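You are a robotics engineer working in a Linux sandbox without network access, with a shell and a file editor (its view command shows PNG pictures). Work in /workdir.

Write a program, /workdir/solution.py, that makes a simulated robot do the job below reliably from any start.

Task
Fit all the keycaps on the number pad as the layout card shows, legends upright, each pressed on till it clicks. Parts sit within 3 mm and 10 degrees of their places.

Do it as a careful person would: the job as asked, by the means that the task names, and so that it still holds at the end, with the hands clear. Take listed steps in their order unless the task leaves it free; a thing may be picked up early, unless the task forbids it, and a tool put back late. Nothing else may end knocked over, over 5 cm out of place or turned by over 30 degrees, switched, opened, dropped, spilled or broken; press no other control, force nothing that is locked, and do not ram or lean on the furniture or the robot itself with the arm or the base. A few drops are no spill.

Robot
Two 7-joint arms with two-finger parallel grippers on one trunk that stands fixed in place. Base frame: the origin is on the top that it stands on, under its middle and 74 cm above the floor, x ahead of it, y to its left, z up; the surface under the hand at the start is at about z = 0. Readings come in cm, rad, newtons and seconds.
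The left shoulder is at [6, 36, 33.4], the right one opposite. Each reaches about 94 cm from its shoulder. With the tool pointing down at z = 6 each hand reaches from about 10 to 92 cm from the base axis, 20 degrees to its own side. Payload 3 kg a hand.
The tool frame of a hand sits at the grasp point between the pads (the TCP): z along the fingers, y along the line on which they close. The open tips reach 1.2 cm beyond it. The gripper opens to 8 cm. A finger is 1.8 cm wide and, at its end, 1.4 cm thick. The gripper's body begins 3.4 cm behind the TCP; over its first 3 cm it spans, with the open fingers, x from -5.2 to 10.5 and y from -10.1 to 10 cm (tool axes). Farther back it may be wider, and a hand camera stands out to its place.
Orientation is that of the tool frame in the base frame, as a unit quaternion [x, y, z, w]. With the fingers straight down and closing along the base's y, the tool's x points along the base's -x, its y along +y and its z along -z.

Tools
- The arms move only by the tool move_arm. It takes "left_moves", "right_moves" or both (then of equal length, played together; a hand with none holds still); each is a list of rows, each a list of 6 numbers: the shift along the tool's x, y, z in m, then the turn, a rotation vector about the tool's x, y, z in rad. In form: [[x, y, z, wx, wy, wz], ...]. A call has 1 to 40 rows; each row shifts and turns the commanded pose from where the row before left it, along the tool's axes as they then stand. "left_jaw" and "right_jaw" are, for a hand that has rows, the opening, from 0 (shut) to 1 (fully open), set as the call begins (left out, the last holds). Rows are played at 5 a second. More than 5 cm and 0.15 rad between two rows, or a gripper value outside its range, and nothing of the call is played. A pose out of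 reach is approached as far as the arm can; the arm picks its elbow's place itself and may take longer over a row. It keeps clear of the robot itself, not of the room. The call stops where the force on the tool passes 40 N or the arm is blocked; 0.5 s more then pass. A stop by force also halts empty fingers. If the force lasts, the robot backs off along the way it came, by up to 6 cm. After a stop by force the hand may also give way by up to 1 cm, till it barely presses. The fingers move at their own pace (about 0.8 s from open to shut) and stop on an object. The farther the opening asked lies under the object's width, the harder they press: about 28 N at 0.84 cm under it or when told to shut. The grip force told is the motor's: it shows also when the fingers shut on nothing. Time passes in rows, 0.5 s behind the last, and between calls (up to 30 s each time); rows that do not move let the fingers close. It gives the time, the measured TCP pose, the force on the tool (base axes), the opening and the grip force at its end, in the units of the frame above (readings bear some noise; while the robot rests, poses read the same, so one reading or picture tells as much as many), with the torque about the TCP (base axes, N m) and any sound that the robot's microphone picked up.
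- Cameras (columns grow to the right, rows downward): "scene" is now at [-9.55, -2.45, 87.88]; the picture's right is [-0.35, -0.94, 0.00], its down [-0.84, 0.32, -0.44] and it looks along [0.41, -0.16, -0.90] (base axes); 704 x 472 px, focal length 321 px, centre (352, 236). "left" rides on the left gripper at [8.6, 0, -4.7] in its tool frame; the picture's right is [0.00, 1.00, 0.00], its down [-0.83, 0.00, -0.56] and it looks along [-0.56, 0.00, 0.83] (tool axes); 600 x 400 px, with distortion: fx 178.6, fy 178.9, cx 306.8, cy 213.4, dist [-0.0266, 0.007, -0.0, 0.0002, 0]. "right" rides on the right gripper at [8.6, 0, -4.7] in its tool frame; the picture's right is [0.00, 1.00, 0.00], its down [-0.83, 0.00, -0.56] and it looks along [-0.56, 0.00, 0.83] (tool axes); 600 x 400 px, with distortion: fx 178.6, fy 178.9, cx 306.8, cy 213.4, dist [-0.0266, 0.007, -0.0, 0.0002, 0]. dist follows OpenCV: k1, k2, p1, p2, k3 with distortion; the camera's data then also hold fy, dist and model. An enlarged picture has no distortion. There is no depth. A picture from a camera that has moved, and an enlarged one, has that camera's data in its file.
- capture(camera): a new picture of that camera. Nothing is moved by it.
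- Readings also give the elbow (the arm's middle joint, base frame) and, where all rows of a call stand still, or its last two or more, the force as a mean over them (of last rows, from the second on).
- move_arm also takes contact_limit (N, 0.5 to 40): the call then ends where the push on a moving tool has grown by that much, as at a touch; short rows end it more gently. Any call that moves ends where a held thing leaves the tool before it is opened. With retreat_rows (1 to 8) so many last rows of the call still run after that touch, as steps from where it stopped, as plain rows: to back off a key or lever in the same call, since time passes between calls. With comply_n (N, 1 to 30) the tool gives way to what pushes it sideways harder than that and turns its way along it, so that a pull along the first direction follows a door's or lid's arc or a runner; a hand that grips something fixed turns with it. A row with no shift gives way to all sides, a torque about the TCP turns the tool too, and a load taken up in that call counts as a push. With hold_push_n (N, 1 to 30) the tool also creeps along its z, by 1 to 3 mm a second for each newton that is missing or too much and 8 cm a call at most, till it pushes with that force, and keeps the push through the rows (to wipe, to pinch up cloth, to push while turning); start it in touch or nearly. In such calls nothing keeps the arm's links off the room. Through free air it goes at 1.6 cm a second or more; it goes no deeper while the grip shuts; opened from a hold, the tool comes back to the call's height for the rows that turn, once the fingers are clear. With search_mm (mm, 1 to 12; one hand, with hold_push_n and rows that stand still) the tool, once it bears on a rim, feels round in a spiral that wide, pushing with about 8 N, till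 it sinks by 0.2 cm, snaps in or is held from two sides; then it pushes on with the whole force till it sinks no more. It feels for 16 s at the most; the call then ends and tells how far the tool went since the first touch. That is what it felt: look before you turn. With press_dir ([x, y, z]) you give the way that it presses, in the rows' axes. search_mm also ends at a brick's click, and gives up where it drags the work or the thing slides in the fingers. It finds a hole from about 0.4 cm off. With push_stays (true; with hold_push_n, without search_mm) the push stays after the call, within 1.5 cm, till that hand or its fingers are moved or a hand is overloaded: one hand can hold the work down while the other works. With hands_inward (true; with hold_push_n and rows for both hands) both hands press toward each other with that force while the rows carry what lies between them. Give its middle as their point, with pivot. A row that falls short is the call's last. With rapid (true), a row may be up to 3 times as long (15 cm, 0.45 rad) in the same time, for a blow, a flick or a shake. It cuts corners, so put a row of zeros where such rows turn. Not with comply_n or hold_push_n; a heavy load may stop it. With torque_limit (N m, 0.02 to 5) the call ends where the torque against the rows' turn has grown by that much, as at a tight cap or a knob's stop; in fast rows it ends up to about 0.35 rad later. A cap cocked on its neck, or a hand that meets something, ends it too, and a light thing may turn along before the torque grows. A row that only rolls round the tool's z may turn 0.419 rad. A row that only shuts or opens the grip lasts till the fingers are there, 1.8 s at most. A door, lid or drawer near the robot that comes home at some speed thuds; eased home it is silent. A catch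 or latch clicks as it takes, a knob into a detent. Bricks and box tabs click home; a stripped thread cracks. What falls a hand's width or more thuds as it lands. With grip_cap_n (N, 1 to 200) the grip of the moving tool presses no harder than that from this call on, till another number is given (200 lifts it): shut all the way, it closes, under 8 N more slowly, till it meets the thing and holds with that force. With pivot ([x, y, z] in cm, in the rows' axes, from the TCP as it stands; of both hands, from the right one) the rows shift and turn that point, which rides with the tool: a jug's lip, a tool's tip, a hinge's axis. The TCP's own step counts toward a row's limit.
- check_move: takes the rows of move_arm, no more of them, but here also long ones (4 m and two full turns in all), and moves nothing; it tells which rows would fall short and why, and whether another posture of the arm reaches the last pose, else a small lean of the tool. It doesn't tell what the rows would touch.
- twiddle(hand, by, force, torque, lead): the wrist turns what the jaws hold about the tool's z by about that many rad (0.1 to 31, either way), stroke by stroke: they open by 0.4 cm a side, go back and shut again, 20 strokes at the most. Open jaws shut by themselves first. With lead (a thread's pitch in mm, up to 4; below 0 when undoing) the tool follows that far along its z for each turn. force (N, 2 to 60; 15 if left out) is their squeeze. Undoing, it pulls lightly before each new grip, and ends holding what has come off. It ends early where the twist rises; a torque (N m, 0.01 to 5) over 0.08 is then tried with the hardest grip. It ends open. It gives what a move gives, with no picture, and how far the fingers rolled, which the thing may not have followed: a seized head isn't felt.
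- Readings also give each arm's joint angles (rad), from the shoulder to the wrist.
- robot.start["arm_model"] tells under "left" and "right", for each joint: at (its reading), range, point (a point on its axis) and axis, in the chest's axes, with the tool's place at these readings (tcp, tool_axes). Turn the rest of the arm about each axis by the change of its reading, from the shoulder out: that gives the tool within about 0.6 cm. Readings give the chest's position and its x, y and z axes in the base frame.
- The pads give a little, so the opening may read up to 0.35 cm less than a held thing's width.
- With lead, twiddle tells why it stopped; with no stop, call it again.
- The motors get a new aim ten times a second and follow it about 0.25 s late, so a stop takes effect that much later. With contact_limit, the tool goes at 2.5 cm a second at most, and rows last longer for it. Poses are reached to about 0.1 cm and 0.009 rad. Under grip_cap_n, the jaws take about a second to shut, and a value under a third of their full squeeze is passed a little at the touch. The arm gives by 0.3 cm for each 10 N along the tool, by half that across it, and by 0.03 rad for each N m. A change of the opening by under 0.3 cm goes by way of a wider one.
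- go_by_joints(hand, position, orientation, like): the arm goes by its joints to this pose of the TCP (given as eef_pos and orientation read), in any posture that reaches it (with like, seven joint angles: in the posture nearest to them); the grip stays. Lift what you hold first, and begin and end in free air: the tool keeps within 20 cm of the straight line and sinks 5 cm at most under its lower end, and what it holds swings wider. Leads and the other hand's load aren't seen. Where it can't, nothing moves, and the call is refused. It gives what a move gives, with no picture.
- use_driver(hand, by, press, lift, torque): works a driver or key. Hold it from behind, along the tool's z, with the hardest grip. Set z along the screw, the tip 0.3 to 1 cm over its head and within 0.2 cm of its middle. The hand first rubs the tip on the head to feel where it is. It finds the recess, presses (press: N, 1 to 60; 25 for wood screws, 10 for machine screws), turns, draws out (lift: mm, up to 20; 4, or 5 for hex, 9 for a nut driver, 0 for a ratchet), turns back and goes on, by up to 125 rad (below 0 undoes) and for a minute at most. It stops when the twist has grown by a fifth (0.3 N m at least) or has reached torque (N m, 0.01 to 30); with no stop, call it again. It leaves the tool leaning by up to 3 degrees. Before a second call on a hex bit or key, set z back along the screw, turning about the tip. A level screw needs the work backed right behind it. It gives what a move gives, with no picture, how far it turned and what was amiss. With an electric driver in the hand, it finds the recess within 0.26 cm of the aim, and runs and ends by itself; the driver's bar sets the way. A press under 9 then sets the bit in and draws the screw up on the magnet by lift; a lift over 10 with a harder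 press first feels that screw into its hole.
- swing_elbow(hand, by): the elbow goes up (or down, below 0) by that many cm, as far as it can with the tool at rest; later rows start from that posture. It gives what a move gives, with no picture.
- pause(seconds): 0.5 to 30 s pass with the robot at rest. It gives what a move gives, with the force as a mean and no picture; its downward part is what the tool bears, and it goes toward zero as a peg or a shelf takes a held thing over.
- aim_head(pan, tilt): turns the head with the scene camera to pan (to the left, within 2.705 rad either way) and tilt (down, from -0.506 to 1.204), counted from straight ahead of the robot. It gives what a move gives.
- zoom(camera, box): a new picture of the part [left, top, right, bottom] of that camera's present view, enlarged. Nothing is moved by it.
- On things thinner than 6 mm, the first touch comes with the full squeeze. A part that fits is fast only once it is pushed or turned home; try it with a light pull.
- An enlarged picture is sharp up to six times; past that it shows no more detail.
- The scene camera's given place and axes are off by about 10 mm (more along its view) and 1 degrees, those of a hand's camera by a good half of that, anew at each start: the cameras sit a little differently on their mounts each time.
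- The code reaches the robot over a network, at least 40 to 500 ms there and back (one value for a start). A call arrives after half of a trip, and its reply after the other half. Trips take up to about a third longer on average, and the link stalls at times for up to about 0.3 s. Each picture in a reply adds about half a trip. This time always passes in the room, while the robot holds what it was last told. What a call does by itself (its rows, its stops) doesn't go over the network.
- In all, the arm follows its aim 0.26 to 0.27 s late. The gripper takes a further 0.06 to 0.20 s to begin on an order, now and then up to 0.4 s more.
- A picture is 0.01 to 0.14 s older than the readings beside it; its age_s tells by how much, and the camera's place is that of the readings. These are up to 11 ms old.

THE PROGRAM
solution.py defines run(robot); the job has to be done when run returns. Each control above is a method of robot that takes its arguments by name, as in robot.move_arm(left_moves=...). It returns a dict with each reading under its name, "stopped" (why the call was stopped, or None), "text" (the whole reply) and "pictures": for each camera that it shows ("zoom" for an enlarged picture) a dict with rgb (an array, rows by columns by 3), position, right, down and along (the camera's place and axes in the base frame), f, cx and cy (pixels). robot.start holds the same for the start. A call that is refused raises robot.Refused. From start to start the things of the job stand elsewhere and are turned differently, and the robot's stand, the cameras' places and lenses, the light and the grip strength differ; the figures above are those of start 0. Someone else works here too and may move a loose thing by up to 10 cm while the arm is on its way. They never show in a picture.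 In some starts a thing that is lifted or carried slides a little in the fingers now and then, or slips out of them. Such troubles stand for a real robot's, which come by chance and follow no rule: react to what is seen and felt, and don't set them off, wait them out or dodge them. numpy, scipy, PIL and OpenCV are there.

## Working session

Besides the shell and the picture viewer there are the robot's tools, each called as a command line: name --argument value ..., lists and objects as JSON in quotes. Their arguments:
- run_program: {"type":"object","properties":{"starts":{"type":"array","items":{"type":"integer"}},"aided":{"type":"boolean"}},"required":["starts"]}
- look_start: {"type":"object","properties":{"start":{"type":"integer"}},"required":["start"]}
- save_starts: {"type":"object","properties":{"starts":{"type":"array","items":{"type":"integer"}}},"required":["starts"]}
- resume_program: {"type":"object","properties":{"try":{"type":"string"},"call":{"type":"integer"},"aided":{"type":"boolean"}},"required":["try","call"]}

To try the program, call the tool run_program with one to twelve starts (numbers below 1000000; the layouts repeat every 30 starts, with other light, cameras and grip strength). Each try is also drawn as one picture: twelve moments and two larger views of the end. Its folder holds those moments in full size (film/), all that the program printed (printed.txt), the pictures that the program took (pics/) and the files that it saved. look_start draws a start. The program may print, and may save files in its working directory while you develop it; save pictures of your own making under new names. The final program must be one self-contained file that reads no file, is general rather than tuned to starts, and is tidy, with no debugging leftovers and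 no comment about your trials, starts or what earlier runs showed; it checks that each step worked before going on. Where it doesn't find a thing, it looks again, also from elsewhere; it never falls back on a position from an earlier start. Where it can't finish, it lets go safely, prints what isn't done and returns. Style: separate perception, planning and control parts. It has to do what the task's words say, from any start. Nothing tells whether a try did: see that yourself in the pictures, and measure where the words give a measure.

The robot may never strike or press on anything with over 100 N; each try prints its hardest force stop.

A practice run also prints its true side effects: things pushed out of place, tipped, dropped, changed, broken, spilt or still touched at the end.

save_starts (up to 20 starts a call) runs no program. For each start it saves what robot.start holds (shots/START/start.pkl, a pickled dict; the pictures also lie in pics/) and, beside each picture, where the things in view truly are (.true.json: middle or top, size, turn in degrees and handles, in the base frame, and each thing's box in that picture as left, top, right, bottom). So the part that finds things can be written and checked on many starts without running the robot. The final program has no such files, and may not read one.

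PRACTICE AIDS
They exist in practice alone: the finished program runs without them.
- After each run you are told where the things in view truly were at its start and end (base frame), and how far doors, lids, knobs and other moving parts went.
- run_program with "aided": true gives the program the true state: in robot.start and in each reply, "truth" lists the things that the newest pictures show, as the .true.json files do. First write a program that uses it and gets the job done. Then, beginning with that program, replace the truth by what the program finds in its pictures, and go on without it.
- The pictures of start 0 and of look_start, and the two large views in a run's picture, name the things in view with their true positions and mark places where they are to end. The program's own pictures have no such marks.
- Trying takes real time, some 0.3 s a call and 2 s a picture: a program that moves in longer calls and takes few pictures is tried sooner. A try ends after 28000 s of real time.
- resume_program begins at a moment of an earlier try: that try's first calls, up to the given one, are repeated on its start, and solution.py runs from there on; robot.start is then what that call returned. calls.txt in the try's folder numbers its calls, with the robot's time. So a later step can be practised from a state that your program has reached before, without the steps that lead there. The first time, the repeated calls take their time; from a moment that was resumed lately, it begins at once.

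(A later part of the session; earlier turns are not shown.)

```bash
cd /workdir; cat src/p2.py
```

```text
# ======================================================================================
# Planning
# ======================================================================================

# A hand's pose is an array: the TCP's x, y, z, its yaw, and its pitch from pointing down.
# At yaw 0 the camera is on the robot's side; a pitch above 0 raises the camera.
SHOULDERS = {'left': np.array([6.0, 36.0, 33.4]), 'right': np.array([6.0, -36.0, 33.4])}
OUTWARD = {'left': 1, 'right': -1}
CENTRE = np.array([28.0, 0, 0])

# Parts of the hand, in the tool's axes.
CAMERA = np.array([8.6, 0, -4.7])
TIPS = np.array([0, 0, 1.2])
PRESS = np.array([-0.9, 0, 1.2])

PITCH = 15  # leaning thus, the fingers dip between seated caps with a corner only
PAD_PITCHES = PITCH, 28, 40, 46  # the steeper ones are for keys near the robot's mast
GRIP_DEPTH = 0.45
SIGHTING = 4.5  # this far back from a grip, the hand's camera sees the cap best
FULL_OPENING, FINGER_PLAY = 7.9, 0.8
EMPTY = 0.6  # fingers that shut farther than this hold no cap
CLEAR_LEVEL = 4.6  # whatever travels over the work top stays above this
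TENT_HEIGHT, TENT_DEPTH, TENT_MARGIN = 27.0, 19.5, 1.3
BOARD_PARTS_TOP = 2.6
FINGER_FLOOR = PRESSED_TOP - 0.08  # seated caps give way to a finger down to here


def attitude(yaw, pitch):
    return spin(yaw) * Rotation.from_quat([0, 1, 0, 0]) * Rotation.from_euler('y', pitch, degrees=True)


def pose_at(point, yaw, pitch, part):
    """The hand's pose that brings a part of it to a point."""
    return np.r_[point - attitude(yaw, pitch).apply(part), yaw, pitch]


def parts_at(pose, parts):
    return attitude(*pose[3:]).apply(parts) + pose[:3]


def raised(pose, by, slant=0):
    """The pose raised; with a slant also moved backward, by so much for each cm."""
    return pose + np.r_[by * spin(pose[3]).apply([slant, 0, 1]), 0, 0]


def drawn_back(pose, by):
    """The pose drawn back along the fingers, and raised clear of the work."""
    pose = np.r_[parts_at(pose, [0, 0, -by]), pose[3:]]
    return raised(pose, max(0, CLEAR_LEVEL - parts_at(pose, finger_points(0))[:, 2].min()))


def box_points(xs, ys, zs):
    return np.array(np.meshgrid(xs, ys, zs)).reshape(3, -1).T


def finger_points(opening):
    half = np.vstack([box_points([-0.9, 0, 0.9], opening / 2 + np.array([0, 0.7, 1.4]), [1.2]),
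                      box_points([-0.9, 0.9], opening / 2 + np.array([0, 1.6]), [0.2]),
                      box_points([-0.9, 0, 0.9], [opening / 2 + 1.9], [-0.7]),
                      box_points([-1, 0, 1], [opening / 2 + 2.6], [-3.4])])
    return np.vstack([half, half * [1, -1, 1]])


HAND = np.vstack([box_points([-2.4, 2.4], np.linspace(-10.3, 10.3, 13), [-3.4]),
                  box_points([-3.2, 3.2], np.linspace(-10.3, 10.3, 13), [-6.5, -10]),
                  box_points([-5.2], np.linspace(-2.6, 2.6, 5), [-4.47, -5.6, -6.8, -8.2, -10]),
                  box_points([7.4, 9.6], [-1.4, 0, 1.4], [-4.0]), box_points([10.9], [-1.4, 0, 1.4], [-5.5, -7.5]),
                  [(5.2 * np.cos(a), 5.2 * np.sin(a), z) for a in np.radians(range(0, 360, 30))
                   for z in range(-28, -11, 4)]])
# The robot keeps these points of the hand that far from the arms' columns, and 6 cm less from the mast.
GUARDED = np.array([[0, 0, -6.3], [0, 0, -20], [9.85, 1.1, -4.75], [9.85, -1.1, -4.75],
                    [0, 8.4, -5.5], [0, -8.4, -5.5]])
GUARDS = [15.6, 15.0, 10.2, 10.2, 12.4, 12.4]
FINGER_GUARD = [1.2, 1.8, 2.7, 3.7], [11.1, 11.85, 12.6, 12.95]  # the same for the fingers, by their height
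POSTS = np.array([SHOULDERS['left'][:2], SHOULDERS['right'][:2], [-2, 0]])
POST_RELIEF = np.array([0, 0, 6])
BRACKET = np.array([[0, 0, 11.1], [7.6, 2.7, 1.5]])  # juts out from the mast: its middle and half its size


def post_gap(pose, opening=2.0):
    """How much nearer to its columns the robot would let the hand come."""
    points = parts_at(pose, np.vstack([GUARDED, [[-0.9, way * (opening / 2 + 0.7), -0.5] for way in (1, -1)]]))
    guards = np.r_[GUARDS, np.interp(points[-2:, 2], *FINGER_GUARD)]
    return (np.linalg.norm(points[:, :2] - POSTS[:, None], axis=2) + POST_RELIEF[:, None] - guards).min()


def from_post(point):
    """A point's offset from the nearest column."""
    offsets = point[:2] - POSTS
    return offsets[(np.linalg.norm(offsets, axis=1) + POST_RELIEF).argmin()]


def bracket_gap(points):
    beyond = abs(points - BRACKET[0]) - BRACKET[1]
    return np.linalg.norm(np.maximum(beyond, 0), axis=1) + np.minimum(beyond.max(1), 0)


def in_sight(pose, point):
    """Whether the hand's camera looks past the mast's bracket to a point."""
    return bracket_gap(np.linspace(parts_at(pose, CAMERA), point, 25)).min() > 0.7


def unit(vector):
    return vector / (np.linalg.norm(vector) + 1e-9)


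def lifted(pose, by):
    """The pose raised; beside the robot's columns, which would hold the hand back, also shifted away from them."""
    return pose + by * np.r_[0.2 * (post_gap(pose) < 1) * unit(from_post(pose)), 1, 0, 0]


def tent_gap(points, foot):
    """How far the points stay from a folded card that stands behind its foot line."""
    along = unit(foot[1] - foot[0])
    offset = points[:, :2] - foot.mean(0)
    sideways = abs(offset @ along) - np.linalg.norm(foot[1] - foot[0]) / 2
    depth = abs(offset @ [along[1], -along[0]] - TENT_DEPTH / 2)
    slope = TENT_DEPTH / 2 / TENT_HEIGHT
    front = (depth - slope * (TENT_HEIGHT - points[:, 2])) / np.hypot(1, slope)
    return np.hypot(np.maximum(front, 0), np.maximum(sideways, 0)) + np.minimum(np.maximum(front, sideways), 0)


class Bench:
    """What stands on the work top: the folded cards, and the low things as upright blocks."""

    def __init__(self, tents, trays, boards, pad, seated, caps):
        self.tents, self.pad, self.caps = tents, pad, caps
        blocks = [('tray', tray.place([0, 0], TRAY_FLOOR), tray.yaw, [8.7, 8.7]) for tray in trays]
        blocks += [('rim', tray.place(8.7 * spin(side).apply([1, 0, 0])[:2], 0.9), tray.yaw + side, [0.6, 9.2])
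                   for tray in trays for side in (0, 90, 180, 270)]
        blocks += [('board', board.place([0, 0], level), board.yaw, sides / 2 - inset)
                   for board, sides in boards for level, inset in ((0.65, -0.2), (BOARD_PARTS_TOP, 1.1))]
        blocks += [('pad', pad.place([0, 0.45], 1.6), pad.yaw, [4.6, 5.95]),
                   ('stems', pad.place([0, 0], STEM_LEVEL), pad.yaw, [3.7, 4.65])]
        blocks += [('seated', pad.place(KEY_XY[key], FINGER_FLOOR), pad.yaw, 0.95 + cap_size(key) / 2)
                   for key in seated]
        for key, cap in caps.items():
            shape = spin(-cap.yaw).apply(cap.points - cap.middle)
            blocks.append((str(key), cap.middle + [0, 0, shape[:, 2].max()], cap.yaw, abs(shape[:, :2]).max(0) + 0.05))
        self.names, self.tops, yaws, self.halves = (np.array(column) for column in zip(*blocks))
        self.axes = Rotation.from_euler('z', yaws[:, None], degrees=True).as_matrix()[:, :2, :2]

    def covering(self, points):
        """For each point, which blocks it lies over."""
        local = np.einsum('nmi,mij->nmj', np.atleast_2d(points)[:, None, :2] - self.tops[:, :2], self.axes)
        return (abs(local) < self.halves).all(2)

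    def over(self, name, point):
        return self.covering(point)[0, self.names == name].any()

    def floor(self, point):
        return TRAY_FLOOR if self.over('tray', point) else 0.0

    def height(self, points, but=None):
        """The level of what lies under each point, leaving out one block: the stems, or a key's loose cap."""
        return np.where(self.covering(points) & (self.names != str(but)), self.tops[:, 2], 0).max(1)

    def shortfall(self, pose, openings, key, slant=0):
        """How much higher a hand that goes down to a cap must stay to clear all else."""
        points = parts_at(pose, np.vstack([HAND, *map(finger_points, openings)]))
        points = points[points[:, 2] < 6]
        points = np.vstack([points + (raised(pose, by, slant) - pose)[:3] for by in ((0, 0.6, 1.2) if slant else (0,))])
        return (self.height(points, key) + 0.15 - points[:, 2]).max()

    def room(self, pose, opening=3.0):
        """The hand's room, beyond the margins, from the standing cards and the robot's fixed parts."""
        points = parts_at(pose, np.vstack([HAND, finger_points(opening)]))
        return min(3 * post_gap(pose, opening), 2 * (bracket_gap(points).min() - 0.6),
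                   *(tent_gap(points, foot).min() - TENT_MARGIN for foot in self.tents))

    def slides(self, cap, shift):
        """Whether a cap can be pushed that far without running into something."""
        front = cap.points[(cap.points - cap.middle) @ shift > 0]
        return self.height(np.vstack([front + shift / 2, front + shift]), cap.key).max() < cap.points[:, 2].min() + 0.3

    def free(self, points):
        """Whether a loose cap's middle could be at the points."""
        ground = self.height(points, 'stems')
        return points[:, 2] > np.where(ground == FINGER_FLOOR, SEATED_TOP, ground) + 0.3

    def places_round(self, point, reach):
        """Where the middle of a cap that has fallen near a point may be."""
        steps = np.arange(-reach, reach, 0.25)
        places = box_points(point[0] + steps, point[1] + steps, np.arange(0.5, 2.6, 0.25))
        places[:, 2] += self.height(places, 'stems')
        return places[places[:, 2] < self.height(places) + 1.8]

    def open_ground(self, point):
        """Whether a loose cap could lie at a point."""
        ground = np.array([[point[0], point[1], 0], [point[0] - 8, point[1], 0]])
        return (0 < point[0] < 58 and abs(point[1]) < 50 and self.height(point)[0] != BOARD_PARTS_TOP
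                and all(tent_gap(ground, foot).min() > -0.5 for foot in self.tents))


def wrist_yaw(side, point, yaw):
    """That yaw as the wrist can take it at a point, and its margin to the wrist's stops."""
    offset = point[:2] - SHOULDERS[side][:2]
    easiest = np.degrees(np.arctan2(offset[1], offset[0])) - 45 * OUTWARD[side]
    turn = wrap(yaw - easiest)
    return easiest + turn, 164 - abs(turn)


def for_arm(side, pose):
    return np.r_[pose[:3], wrist_yaw(side, pose, pose[3])[0], pose[4]]


def strain(side, pose):
    """How awkward a pose is for an arm: 0 is easy, infinite is out of the question."""
    root = parts_at(pose, [0, 0, -20.7])
    along = (pose[:3] - root) / 20.7
    crank = (SHOULDERS[side] - root) * [1, 1, 0]
    crank = unit(crank - along * (crank @ along))
    reach, margin = np.linalg.norm(root + 8.8 * crank - SHOULDERS[side]), wrist_yaw(side, pose, pose[3])[1]
    if not 21.5 < reach < 70.5 or margin < 6 or crank[2] < -0.5:
        return np.inf
    return max(0, 30 - reach) / 6 + max(0, reach - 60) / 6 + max(0, 60 - margin) / 30 + 3 * max(0, -0.3 - crank[2])


def routes(bench, start, goal):
    """Ways from one pose to another that keep clear of the tall things, simplest first."""
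    def shifted(pose, x, y, lift):
        aside = (parts_at(pose, [0, 0, 10]) - pose[:3])[:2]
        return np.r_[x + aside[0], y + aside[1], max(start[2], goal[2]) + lift, pose[3:]]

    ends = start, goal
    backs = [drawn_back(pose, 8) for pose in ends]
    between = np.clip((start[1] + goal[1]) / 2, -8, 8)
    ways = [[], [shifted(pose, min(pose[0], 31), pose[1], 0) for pose in ends],
            [shifted(pose, 26, between, 2) for pose in ends], backs,
            [backs[0], *(shifted(pose, 26, between, 10) for pose in ends), backs[1]],
            [raised(pose, max(0, TENT_HEIGHT + 5 - pose[2])) for pose in ends]]
    least = min(0, bench.room(start) - 0.1, bench.room(goal) - 0.1)
    for way in ways:
        poses = [start] + way + [goal]
        if all(bench.room(pose) > least for a, b in zip(poses, poses[1:])
               for pose in np.linspace(a, b, 2 + int(abs(a - b)[:3].max() / 2 + abs(a - b)[3:].max() / 10))):
            yield poses[1:]


def cheapest_first(options):
    return sorted((option for option in options if option[0] < np.inf), key=lambda option: option[0])


# ---- taking and laying down caps -----------------------------------------------------

@dataclass
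class Grip:
    """A way to take a cap."""
    twist: float  # the hand's yaw against the cap's
    pitch: float
    width: float  # of the cap between the fingers
    part: np.ndarray  # of the fingers; it comes over the cap's middle
    level: float  # and lies that much higher
    slack: float  # by how much the shut fingers' opening may fall short of the width
    slant: float = 0  # of the way down to the cap and up again
    pushes: bool = False  # one finger only pushes the cap to the hand's middle

    @property
    def opening(self):
        return self.width + FINGER_PLAY + 2 * abs(self.part[1])

    @property
    def inset(self):
        """How far the fingers' low corners stay short of the cap's middle."""
        return np.linalg.norm((self.part - low_corner(self.pitch, 0))[::2])

    def holds(self, opening):
        return max(self.width - self.slack, EMPTY) < opening < self.width + min(self.slack + 0.02, 0.5)

    def pose(self, side, cap):
        return for_arm(side, pose_at(cap.middle + [0, 0, self.level], cap.yaw + self.twist, self.pitch, self.part))

    def outlook(self, pose):
        """From the pose that grips, the one that shows the cap beforehand."""
        return drawn_back(raised(pose, 1.5, self.slant), 0) if self.pitch > 40 else drawn_back(pose, SIGHTING)

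    def sights(self, side, cap):
        """Whether the cap can be measured from there."""
        return bool(cap.sighting) and self.pitch > -20 and in_sight(self.outlook(self.pose(side, cap)), cap.middle)


def carrying_pose(pose, held):
    """The pose raised till the held cap is clear of the work."""
    lowest = parts_at(pose, np.vstack([held.points, finger_points(0)]))[:, 2].min()
    return lifted(pose, max(0, CLEAR_LEVEL + 0.4 - lowest))


def hover_pose(pose, back=0):
    """From a pose at a cap or a stem, the one that shows what lies beneath the fingers."""
    return drawn_back(raised(pose, 2.0), back + max(0, pose[4] - PITCH) / 10)


def stem_outlook(pose, key):
    return hover_pose(pose, 1.2 + 0.8 * cap_size(key).sum())


def shallow_grips(bench, side, key):
    """The least leaning grips with which the arm gets over a key's stem."""
    home = bench.pad.cap(key)
    for pitch in PAD_PITCHES:
        grips = []
        for twist in (0, 90, 180, 270):
            grip = Grip(twist, pitch, 1.4 + cap_size(key)[0 if twist % 180 else 1],
                        low_corner(pitch, 0.2 * PITCH / pitch), CAP_HEIGHT / 2 - GRIP_DEPTH, 0.08)
            put = grip.pose(side, home)
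            outlooks = stem_outlook(put, key), hover_pose(raised(put, 0.8))
            if (all(bench.room(pose, grip.opening) > 0 for pose in (put, raised(put, 1.5), *outlooks))
                    and all(in_sight(pose, home.middle) for pose in outlooks) and strain(side, put) < np.inf):
                grips.append(grip)
        if grips:
            return grips
    return []


def seating_grips(bench, side, cap):
    """Grips with which the arm can put the cap straight on its stem, with their costs."""
    for grip in shallow_grips(bench, side, cap.key):
        take, put = grip.pose(side, cap), grip.pose(side, bench.pad.cap(cap.key))
        room = min(bench.room(pose, grip.opening) for pose in (take, raised(take, 3), put))
        if room > 0 and bench.shortfall(take, [grip.opening], cap.key) < 0 and grip.sights(side, cap):
            yield (strain(side, take) + strain(side, put) + max(0, 4 - room) / 2 + grip.width - 1.4
                   + (grip.pitch - PITCH) / 10 + abs(take[3] - put[3]) / 400), grip


def in_hand(cap, position, turn):
    """A cap in the frame of a tool that has shut on it."""
    held = Cap(cap.key, turn.inv().apply(cap.position - position), turn.inv() * cap.turn)
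    held.position[1] -= held.middle[1]
    return held


def righting_pitch(held):
    """The hand's pitch that sets a held cap down most upright, and the tilt that is left."""
    pitches = np.arange(-28, 51)
    ups = np.array([np.sin(np.radians(pitches)), 0 * pitches, -np.cos(np.radians(pitches))])
    drops = (held.points @ ups).min(0) - (finger_points(0) @ ups).min(0)
    tilts = np.degrees(np.arccos(np.clip(held.turn.apply([0, 0, 1]) @ ups, -1, 1)))
    best = (tilts + 360 * (drops > 0.3)).argmin()
    return pitches[best], tilts[best]


def low_corner(pitch, inset):
    """The point of the fingers that lies level with their lowest corner, that far in from it."""
    return TIPS + np.sign(pitch) * (attitude(0, pitch).inv().apply([-inset, 0, 0]) - [0.9, 0, 0])


def deep_grips(cap, twist, askew):
    """Grips in which the fingers bite with their low corners: whole tips would squeeze the cap out.

    Beside the robot's columns the fingers lean far over, and may stand aside so that one of them draws the cap in.
    Leaning so, they can't hold a cap that stands askew, but still push it.
    """
    width = np.ptp(cap.points @ spin(cap.yaw + twist).apply([0, 1, 0])) + (0 if cap.sighting else 0.2)
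    away = from_post(cap.middle)
    for pitch in (PITCH, -14, 28) + (40,) * int(askew < 16) + (-28,) * int(not cap.sighting or np.hypot(*away) < 12):
        yield Grip(twist, pitch, width, low_corner(pitch, 0.2), -0.1, 3)
    off_line = wrap(cap.yaw + twist - np.degrees(np.arctan2(away[1], away[0])))
    if np.linalg.norm(away) < GUARDS[0] and abs(off_line) < 52:
        widest = np.sign(off_line) * (FULL_OPENING - FINGER_PLAY - width) / 2
        for pitch, inset, share in product((32, 36, *range(41, 58, 2)), (0, 0.2, 0.4), (0, 0.5, 1)):
            if askew < 8 or share == 1 and abs(off_line) > 12:
                part = low_corner(pitch, inset) + [0, share * widest, 0]
                yield Grip(twist, pitch, width, part, -0.2, 3, pushes=askew >= 8)


def fit_in(bench, side, cap, grip):
    """Give a deep grip the slant and the level that clear what is round the cap; gives the room that is left."""
    take = grip.pose(side, cap)
    gap = post_gap(take, grip.opening)
    if gap < -0.2 or grip.part[1] and not bench.slides(cap, attitude(*take[3:]).apply([0, -grip.part[1], 0])):
        return -np.inf
    for slant in (0, 0.7, 1.5) if grip.pitch > 30 else (0,):
        grip.slant = slant
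        on_the_way = raised(take, 0.7, slant), raised(take, 1.5, slant), grip.outlook(take)
        if min(post_gap(pose, grip.opening) for pose in on_the_way) > min(gap, 0.4):
            break
    openings = np.linspace(grip.opening, grip.width, 1 + int(2 * abs(grip.part[1])))
    grip.level += max(0, bench.shortfall(take, openings, cap.key, grip.slant))
    depth = cap.points[:, 2].max() - cap.middle[2] - grip.level
    if grip.level > 0.45 or depth < max(0.28, grip.inset * np.tan(np.radians(abs(grip.pitch))) + 0.1):
        return -np.inf
    take = grip.pose(side, cap)
    return min(bench.room(pose, grip.opening) for pose in (take, raised(take, 1.5, grip.slant), grip.outlook(take)))


def fetching_grips(bench, side, cap):
    """Ways to get a cap out of a tight place or to turn it over, with their costs."""
    axes = cap.turn.as_matrix()
    for twist in range(0, 360, 15):
        closing = spin(cap.yaw + twist).apply([0, 1, 0])
        askew = np.degrees(np.arccos(min(abs(closing @ axes).max(), 1)))
        lengthwise = abs(closing @ axes[:, :2]) @ cap_size(cap.key) / KEY_PITCH
        if lengthwise > 0.6 and askew > 25:
            continue
        for grip in deep_grips(cap, twist, askew):
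            room = fit_in(bench, side, cap, grip)
            if room <= -0.6:
                continue
            take = grip.pose(side, cap)
            cost = strain(side, take) + 1.5 * max(0, 2 - room) + 3 * grip.inset + abs(grip.pitch) / 40 + 4 * grip.level
            if grip.pushes:
                shift = -grip.part[1] * closing
                gain = np.linalg.norm(from_post(cap.middle + shift)) - np.linalg.norm(from_post(cap.middle))
                yield cost + 5.5 - 2 * gain - 0.4 * shift @ unit(CENTRE - cap.middle), grip
            else:
                tilt = righting_pitch(in_hand(cap, take[:3], attitude(*take[3:])))[1]
                yield cost + askew / 15 + abs(grip.part[1]) / 3 + tilt / 20 + lengthwise * axes[2, 2], grip


def free_spots(bench, key):
    """Level places in the middle of the work top, roomy ones and those off the trays first."""
    spots = box_points(np.arange(14, 38.0), np.arange(-24, 25.0), [0])
    spots[:, 2] = bench.height(spots)
    level, room = spots[:, 2] <= TRAY_FLOOR, np.zeros(len(spots))
    for radius in np.arange(1, 5.1, 0.5):
        for angle in range(0, 360, 20):
            level &= bench.height(spots + spin(angle).apply([radius, 0, 0])) == spots[:, 2]
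        room[level] = radius
    order = np.argsort(np.linalg.norm(spots - CENTRE, axis=1) / 10 + 3 * spots[:, 2] - room)
    return spread_out(spots[order][room[order] > 1.9 + cap_size(key).sum() / 2], 3)[:12]


def laying_poses(bench, side, held, opening, start):
    """Poses that set a held cap down on a free spot as upright as can be, best first."""
    pitch = righting_pitch(held)[0]
    options = []
    for rank, spot in enumerate(free_spots(bench, held.key)):
        for yaw in range(0, 360, 30):
            pose = for_arm(side, pose_at(spot, yaw, pitch, held.middle))
            pose = raised(pose, spot[2] - parts_at(pose, held.points)[:, 2].min())
            short, room = max(0, bench.shortfall(pose, [opening + 0.5], held.key)), bench.room(pose, opening)
            if short < 0.6 and room > 1:
                options.append((strain(side, pose) + rank / 4 + 3 * short + abs(pose[3] - start[3]) / 150
                                + max(0, 6 - room) / 3, raised(pose, short)))
    return [pose for _, pose in cheapest_first(options)]


def pressing_poses(bench, side, cap):
    """Poses over a cap that lies on its stem, from which to look at it and press it, with their costs."""
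    for grip in shallow_grips(bench, side, cap.key):
        pose = hover_pose(raised(grip.pose(side, bench.pad.cap(cap.key)), 1.1))
        yield strain(side, pose), pose


# ---- looking with a hand's camera ----------------------------------------------------

def spread_out(points, gap):
    """The points in their order, without those that lie near an earlier one."""
    kept = []
    for point in points:
        if all(np.linalg.norm(point - other) > gap for other in kept):
            kept.append(point)
    return kept


def round_about(frame, reach):
    return frame.x - reach, frame.x + reach, frame.y - reach, frame.y + reach


def looking_poses(bench, side, point, eyes, start):
    """Poses that bring the camera to one of the eyes (the earlier the better) with the point in sight."""
    options = []
    for rank, eye in enumerate(eyes):
        for yaw in range(0, 360, 30):
            for pitch in (PITCH, 40):
                pose = for_arm(side, pose_at(point + eye, yaw, pitch, CAMERA))
                ray = attitude(*pose[3:]).inv().apply(-np.array(eye))
                if -1.0 < ray[0] / ray[2] < 0 and bench.room(pose) > 1.5 and in_sight(pose, point):
                    options.append((strain(side, pose) + rank + pitch / 25 + abs(pose[3] - start[3]) / 100, pose))
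    return [pose for _, pose in cheapest_first(options)]


def overhead_poses(bench, side, point, height, start):
    inward = np.clip(CENTRE - point, -height, height) * [1, 1, 0]
    return looking_poses(bench, side, point, [share * inward + [0, 0, height] for share in (0, 0.35, 0.7)], start)[:10]


def calibration_poses(bench, side):
    """Groups of poses round the pad; one of each group is to be visited."""
    centre = bench.pad.place([0, 0], 0)
    easiest = wrist_yaw(side, centre, -100 * OUTWARD[side])[0]
    groups = []
    for turn, pitch, height, aside in ((120, 15, 12, 0), (60, 15, 15, 4), (60, 5, 10, -4), (0, 15, 9, 0),
                                       (-50, 25, 12, 4), (-50, 15, 15, -4), (-110, 15, 11, 0)):
        group = []
        for share, draw_in, lift in ((1, 0, 0), (1, 0.4, 3), (0.7, 0.4, 3), (0.7, 0.8, 6), (0.3, 0.8, 6)):
            yaw = easiest + share * turn * OUTWARD[side]
            point = centre + spin(yaw).apply([2, aside, height + lift]) + draw_in * (CENTRE - centre)
            pose = np.r_[point, yaw, pitch]
            if bench.room(pose) > 2.5 and strain(side, pose) < np.inf:
                group.append(pose)
        groups.append(group)
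    return groups
```

```bash
cd /workdir; sed -n 1,380p src/p3.py
```

```text
# ======================================================================================
# Control
# ======================================================================================

# An arm's way from over the work to behind the robot: its first joint's angle (rad) and its reach.
STATIONS = [(0.9, 45), (0, 45), (-1.1, 50), (-2.27, 58)]
# The robot's mast and columns hide these from the scene camera.
BLIND_SPOTS = np.array([(7.0, 0, 0), (18, 38, 0), (18, -38, 0)])
ATTEMPTS = 12  # for one cap, in one round of work
PATIENCE = 5  # after so many setbacks in a row, everything is found anew


class Setback(Exception):
    """A step did not work; the job goes on from what can be seen afterwards."""


# A fit to a picture that shows nothing usable fails like any other step.
TROUBLES = Setback, ValueError, cv2.error


def zoom_box(view, point, radius):
    height, width = view.rgb.shape[:2]
    half = np.array([1.5, 1]) * radius * view.f / max((point - view.position) @ view.axes[:, 2], 1)
    half = np.minimum(half, [width / 2, height / 2])
    centre = np.clip(view.project(point), half, [width, height] - half)
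    return [int(v) for v in np.r_[centre - half, centre + half]]


class Arm:
    """One arm with its gripper and camera."""

    def __init__(self, robot, side):
        self.robot, self.side = robot, side
        self.lens = robot.start['pictures'][side]
        self.camera_error = None
        self.held = None  # the cap between the fingers, in the tool's frame
        self.clicked = False
        self.parked = False
        self.pose = np.zeros(5)
        self.read(robot.start)
        self.resume()
        self.camera_offsets = [self.lens['position'] - self.at(CAMERA)]  # its stated place against the hand's readings

    def read(self, reply):
        self.position = np.array(reply[self.side + '_eef_pos'])
        self.turn = Rotation.from_quat(reply[self.side + '_orientation'])
        self.opening = reply[self.side + '_opening']
        self.clicked |= any('heard' in line and ('snap' in line or 'click' in line)
                            for line in reply['text'].splitlines())

    def resume(self):
        """Take the measured pose for the commanded one."""
        y = self.turn.apply([0, 1, 0])
        yaw = np.degrees(np.arctan2(-y[0], y[1]))
        z = (spin(-yaw) * self.turn).apply([0, 0, 1])
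        self.pose = np.r_[self.position, self.pose[3] + wrap(yaw - self.pose[3]), np.degrees(np.arctan2(-z[0], -z[2]))]
        self.aim = self.position, self.turn

    def at(self, part):
        return self.position + self.turn.apply(part)

    @property
    def cap(self):
        """The held cap in the base frame."""
        return Cap(self.held.key, self.at(self.held.position), self.turn * self.held.turn)

    def in_the_way(self):
        """Points round the fingers, and round the cap that they hold."""
        return np.vstack([self.at(finger_points(self.opening))] + ([self.cap.points] if self.held else []))

    def rows(self, poses, step, sweep):
        """Rows through the poses, each with the commanded pose that it leads to."""
        (position, turn), last, rows = self.aim, self.pose, []
        for pose in poses:
            change = pose - last
            count = np.ceil(max(np.linalg.norm(change[:3]) / step, np.linalg.norm(change[3:]) / sweep))
            for between in np.linspace(last, pose, int(count) + 1)[1:]:
                shift = np.round(turn.inv().apply(between[:3] - position) / 100, 4)
                twist = np.round((turn.inv() * attitude(*between[3:])).as_rotvec(), 3)
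                position, turn = position + 100 * turn.apply(shift), turn * Rotation.from_rotvec(twist)
                rows.append((np.r_[shift, twist].tolist(), (position, turn), between))
            last = pose
        return rows

    def reaches(self, poses):
        """How many of the poses the arm would get to, one after the other."""
        rows = [row for row, _, _ in self.rows(poses, 25, 50)]
        try:
            answer = self.robot.check_move(**{self.side + '_moves': rows})['text'] if rows else ''
        except self.robot.Refused:
            return 0
        if 'fall short' not in answer:
            return len(poses)
        first = int(re.search(r'\d+', answer + ' 0')[0])
        return sum(len(self.rows(poses[:count], 25, 50)) < first for count in range(1, len(poses)))

    def move(self, poses, step=4.5, opening=None, still=0, **options):
        """Play the way through the poses; gives why it was stopped, or None."""
        rows = self.rows(poses, step, 7.5)
        rows += [([0.0] * 6, *(rows[-1][1:] if rows else (self.aim, self.pose)))] * still
        if opening is not None:
            options[self.side + '_jaw'] = float(opening) / 8
        for first in range(0, len(rows), 40):
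            batch = rows[first:first + 40]
            try:
                reply = self.robot.move_arm(**{self.side + '_moves': [row for row, _, _ in batch]}, **options)
            except self.robot.Refused as refusal:
                raise Setback(f'a move was refused: {refusal}') from refusal
            self.read(reply)
            self.aim, self.pose = batch[-1][1:]
            if reply['stopped']:
                if 'contact_limit' not in options or 'measured' in reply['stopped']:
                    self.resume()
                return reply['stopped']
            if 'out of reach' in reply['text'] or np.linalg.norm(self.position - self.aim[0]) > 2:
                self.resume()
                break
        return None

    def travel(self, poses, step=4.5, **options):
        """Go through free air, and make sure of arriving."""
        goal = poses[-1]
        for _ in range(3):
            stopped = self.move(poses, step, still=1, **options)
            if stopped:
                raise Setback(f'the {self.side} arm was {stopped}')
            gap = np.linalg.norm(self.position - goal[:3])
            if gap < 0.5 and (self.turn.inv() * attitude(*goal[3:])).magnitude() < 0.03:
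                return
            if gap > 5 and len(poses) > 1:
                break
            self.resume()
            poses = [goal]
        raise Setback(f'the {self.side} arm fell short')

    def lower(self, by, force, step=0.1, slant=0):
        """Go down till something pushes back with that force; gives whether it did."""
        stopped = self.move([raised(self.pose, -by, slant)], step, contact_limit=force)
        if stopped:
            back = raised(self.pose, self.position[2] - self.pose[2], slant) - self.pose
            self.aim, self.pose = (self.aim[0] + back[:3], self.aim[1]), self.pose + back
        return bool(stopped)

    def settle(self, part, point, across, down, tries):
        """Creep till a part of the hand is that near to a point; gives whether it is."""
        for left in range(tries, -1, -1):
            error = point - self.at(part)
            if np.hypot(*error[:2]) < across and abs(error[2]) < down:
                return True
            if left and self.move([self.pose + np.r_[0.6 * error, 0, 0]], 0.3):
                raise Setback('the hand was stopped at fine work')
        return False

    def set_fingers(self, opening):
        self.move([], opening=opening, still=3, grip_cap_n=8)

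    def rise(self, level, step=4.5):
        """Go up to a level; where the robot holds the hand back, shift it away from the column or to the middle."""
        to_other_arm = np.linalg.norm(self.pose[:2] - SHOULDERS[self.side][:2] * [1, -1])
        for shift in (8 * (to_other_arm < 24 and self.pose[2] > 7), 2, 4, 6, 6):
            if self.pose[2] < level - 1:
                hemmed_in = self.pose[2] < 6 and post_gap(self.pose) < 2
                way = from_post(self.pose) if hemmed_in else (CENTRE - self.position)[:2]
                aside = self.pose + np.r_[shift * unit(way), 1.5, 0, 0]
                self.move([aside, raised(aside, level - aside[2])], step, still=1)
                self.resume()

    def swing(self, stations):
        """Swing the arm by its joints, high over everything, into a natural posture."""
        self.rise(38)
        if self.position[2] < 12:
            raise Setback(f'the {self.side} hand could not be raised')
        for angle, reach in stations:
            bearing = -np.degrees(angle) * OUTWARD[self.side]
            pose = np.r_[SHOULDERS[self.side][:2] + spin(bearing).apply([reach, 0, 0])[:2], 40, bearing, 0]
            try:
                self.read(self.robot.go_by_joints(hand=self.side, position=pose[:3].tolist(),
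                                                  orientation=attitude(*pose[3:]).as_quat().tolist(),
                                                  like=[angle, -0.1, 0, 2.0, 0, 1.2, 0]))
                self.pose = pose
                self.resume()
            except self.robot.Refused:
                self.travel([np.r_[pose[:3], wrist_yaw(self.side, pose, self.pose[3])[0], 0]])

    def look(self, point, radius):
        """An enlarged picture of what lies within the radius of a point."""
        eye = dict(self.lens, position=self.at(CAMERA), right=self.turn.apply([0, 1, 0]),
                   down=self.turn.apply([-0.83, 0, -0.56]), along=self.turn.apply([-0.56, 0, 0.83]))
        box = zoom_box(View(eye, self.camera_error), point, radius)
        picture = self.robot.zoom(camera=self.side, box=box)['pictures']['zoom']
        self.camera_offsets.append(picture['position'] - self.at(CAMERA))
        return View(dict(picture, position=picture['position'] - np.median(self.camera_offsets, 0)), self.camera_error)


class Job:
    """The whole job: survey, calibrate, then fit one cap after the other."""

    def __init__(self, robot):
        self.robot = robot
        self.arms = [Arm(robot, side) for side in SHOULDERS]
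        self.scene_map = SceneMap()
        self.legends = None
        self.pad = None
        self.tents, self.trays, self.boards = [], [], []
        self.glimpsed = {}  # loose caps as the scene camera has them
        self.measured = {}  # loose caps as a hand's camera has them
        self.seated = set()
        self.areas, self.spots = [], []  # where to look, from high up and closely: (key or None for any, point)
        self.tried = {key: [] for key in KEYS}  # the hand poses tried for a cap, and how much round them that rules out
        self.attempts = dict.fromkeys(KEYS, 0)
        self.pressed = set()  # caps that have been pressed where they were found

    @property
    def bench(self):
        caps = {key: replace(cap, position=np.r_[self.scene_map(cap.position), cap.position[2]])
                for key, cap in self.glimpsed.items()}
        trays = [Frame(*self.scene_map([tray.x, tray.y]), tray.yaw) for tray in self.trays]
        boards = [(Frame(*self.scene_map([board.x, board.y]), board.yaw), sides) for board, sides in self.boards]
        return Bench([self.scene_map(foot) for foot in self.tents], trays, boards, self.pad, self.seated,
                     {**caps, **self.measured})

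    @property
    def missing(self):
        held = {arm.held.key for arm in self.arms if arm.held}
        return set(KEYS) - self.seated - held - set(self.glimpsed) - set(self.measured)

    def colours(self, keys):
        return {key: self.legends[key].colour for key in keys}

    def forget(self, key):
        self.glimpsed.pop(key, None)
        self.measured.pop(key, None)

    def note(self, key, point):
        """Remember where to look first, should that cap go missing."""
        self.spots.insert(0, (key, point))
        self.areas.insert(0, (key, point * [1, 1, 0]))

    # ---- getting about ---------------------------------------------------------------

    def park(self, arm):
        if not arm.parked:
            arm.swing(STATIONS)
            arm.parked = True

    def enter(self, arm):
        """Bring one arm over the work in a fresh posture, with the other out of its way."""
        for other in self.arms:
            if other is not arm:
                self.park(other)
        stations = STATIONS[-2::-1] if arm.parked else STATIONS[:1]
        arm.parked = False
        arm.swing(stations)

    def find_route(self, arm, goal, then=()):
        """A way to the goal from which the arm can go on through further poses, or None."""
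        if arm.in_the_way()[:, 2].min() < CLEAR_LEVEL - 0.8:
            raise Setback('the hand is too low to travel')
        for way in routes(self.bench, arm.pose, goal):
            reached = arm.reaches(way + list(then))
            if reached >= len(way):
                return way if reached == len(way) + len(then) else None
        return None

    def go_to_any(self, arm, poses, **options):
        """Go to the first of the poses that there is a way to; gives whether there was one."""
        for pose in poses:
            way = self.find_route(arm, pose)
            if way:
                arm.travel(way, **options)
                return True
        return False

    # ---- looking with the scene camera -----------------------------------------------

    def scene(self, pan=0.0, tilt=1.2):
        self.robot.aim_head(pan=pan, tilt=tilt)
        return View(self.robot.capture(camera='scene')['pictures']['scene'])

    def scene_zoom(self, box):
        return View(self.robot.zoom(camera='scene', box=[int(v) for v in box])['pictures']['zoom'])

    def read_card(self):
        for pan, tilt in ((0, 1.2), (0, 0.9), (0.4, 0.9), (-0.4, 0.9)):
            wide = self.scene(pan, tilt)
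            box = find_chart(wide)
            if box is not None:
                wider = np.array(box) + np.array([-1, 0, 1, 0]) * (box[2] - box[0]) / 3
                self.legends = read_chart(self.scene_zoom(np.clip(wider, 0, wide.rgb.shape[1::-1] * 2)))
                if self.legends:
                    return
        raise Setback('the layout card could not be read')

    def survey(self, pan):
        """Look the work top over with both arms out of the picture; gives the pad as seen."""
        for arm in self.arms:
            self.park(arm)
        wide = self.scene(pan)
        self.tents = find_tents(wide) or self.tents
        tiles = [self.scene_zoom(zoom_box(wide, np.array([x, y, 1.0]), 12))
                 for x in (9, 28, 47) for y in (36, 12, -12, -36)]
        pad = find_pad(tiles, self.colours(self.seated), (5, 48, -35, 35))
        if pad is None or not self.tents:
            raise Setback('the pad and the card were not both seen')
        trays, boards = find_flat_things(wide, pad)
        self.trays, self.boards = max(trays, self.trays, key=len), max(boards, self.boards, key=len)
        self.pad = Pad(*self.scene_map([pad.x, pad.y]), pad.yaw)
        self.glimpsed, self.measured = find_caps(tiles, self.legends, set(KEYS) - self.seated), {}
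        self.areas, self.spots = [], []
        if self.missing:
            known = [pad.points] + [cap.points for cap in self.glimpsed.values()]
            odd = [np.r_[self.scene_map(spot), 0] for tile in tiles
                   for spot in odd_spots(tile, set(self.colours(self.missing).values()), known)]
            odd = sorted(filter(self.bench.open_ground, odd), key=lambda spot: np.linalg.norm(spot - CENTRE))
            self.areas = [(None, point) for point in spread_out([BLIND_SPOTS[0], *odd, *BLIND_SPOTS[1:]], 8)]
        return pad

    # ---- looking with a hand's camera ------------------------------------------------

    def calibrate(self, arm):
        """Learn how the hand's camera sits, from the pad's stems seen from all round."""
        self.enter(arm)
        sightings = []
        for group in calibration_poses(self.bench, arm.side):
            if self.go_to_any(arm, group, opening=2.2):
                view = arm.look(self.pad.place([0, 0], STEM_LEVEL), 8.5)
                pad = find_pad([view], {}, round_about(self.pad, 6))
                stems = see_stems(view, pad, KEYS) if pad else {}
                if len(stems) >= 10:
                    self.pad = pad
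                    sightings.append((view, stems))
        if len(sightings) < 4:
            raise Setback(f'the {arm.side} camera saw the pad from too few sides')
        error, pad, misfit = calibrate(sightings, self.pad)
        if misfit > 0.025:
            raise Setback(f'the {arm.side} camera could not be calibrated')
        arm.camera_error, self.pad = error, pad

    def look_over_pad(self, arm):
        """Find the pad anew from above; gives the keys whose stems or seated caps show."""
        centre = self.pad.place([0, 0], STEM_LEVEL)
        for height, radius in ((16, 8), (26, 17)):
            if self.go_to_any(arm, overhead_poses(self.bench, arm.side, centre, height, arm.pose), step=3):
                view = arm.look(centre, radius)
                pad = find_pad([view], self.colours(self.seated), round_about(self.pad, radius - 4))
                if pad is not None:
                    pad, seen = track_pad(view, pad, self.seated, self.legends, arm.in_the_way())
                if pad is not None:
                    self.pad = pad
                    return seen
        raise Setback('the pad was not found')

    def arm_over(self, point, height):
        """Bring a hand's camera over a point; gives that arm."""
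        for arm in sorted(self.arms, key=lambda arm: arm.parked):
            poses = overhead_poses(self.bench, arm.side, point, height, arm.pose)
            if poses and arm.parked:
                self.enter(arm)
            if self.go_to_any(arm, poses):
                return arm
        raise Setback('neither arm gets over the place')

    def scan(self, key, point):
        """Look an area over for spots where a missing cap may lie."""
        arm, bench = self.arm_over(point, 24), self.bench
        known = [self.pad.points, arm.in_the_way()] + [cap.points for cap in bench.caps.values()]
        spots = odd_spots(arm.look(point, 15), set(self.colours(self.missing).values()), known)
        spots = sorted(filter(bench.open_ground, spots), key=lambda spot: np.linalg.norm(spot - point))[:4]
        if np.linalg.norm(self.pad.place([0, 0], 0) - point) < 20:
            spots.append(self.pad.place([0, 0], STEM_LEVEL))
        self.spots += [(key, spot) for spot in spots]

    def inspect(self, point):
        """Find the missing caps that lie at a spot, from above and then from one side after the other."""
        reach = 7 if self.bench.over('pad', point) else 2
        arm = self.arm_over(point, 16)
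        views = [arm.look(point, reach + 2)]
        if self.spot_upright(views[0]):
            return
```

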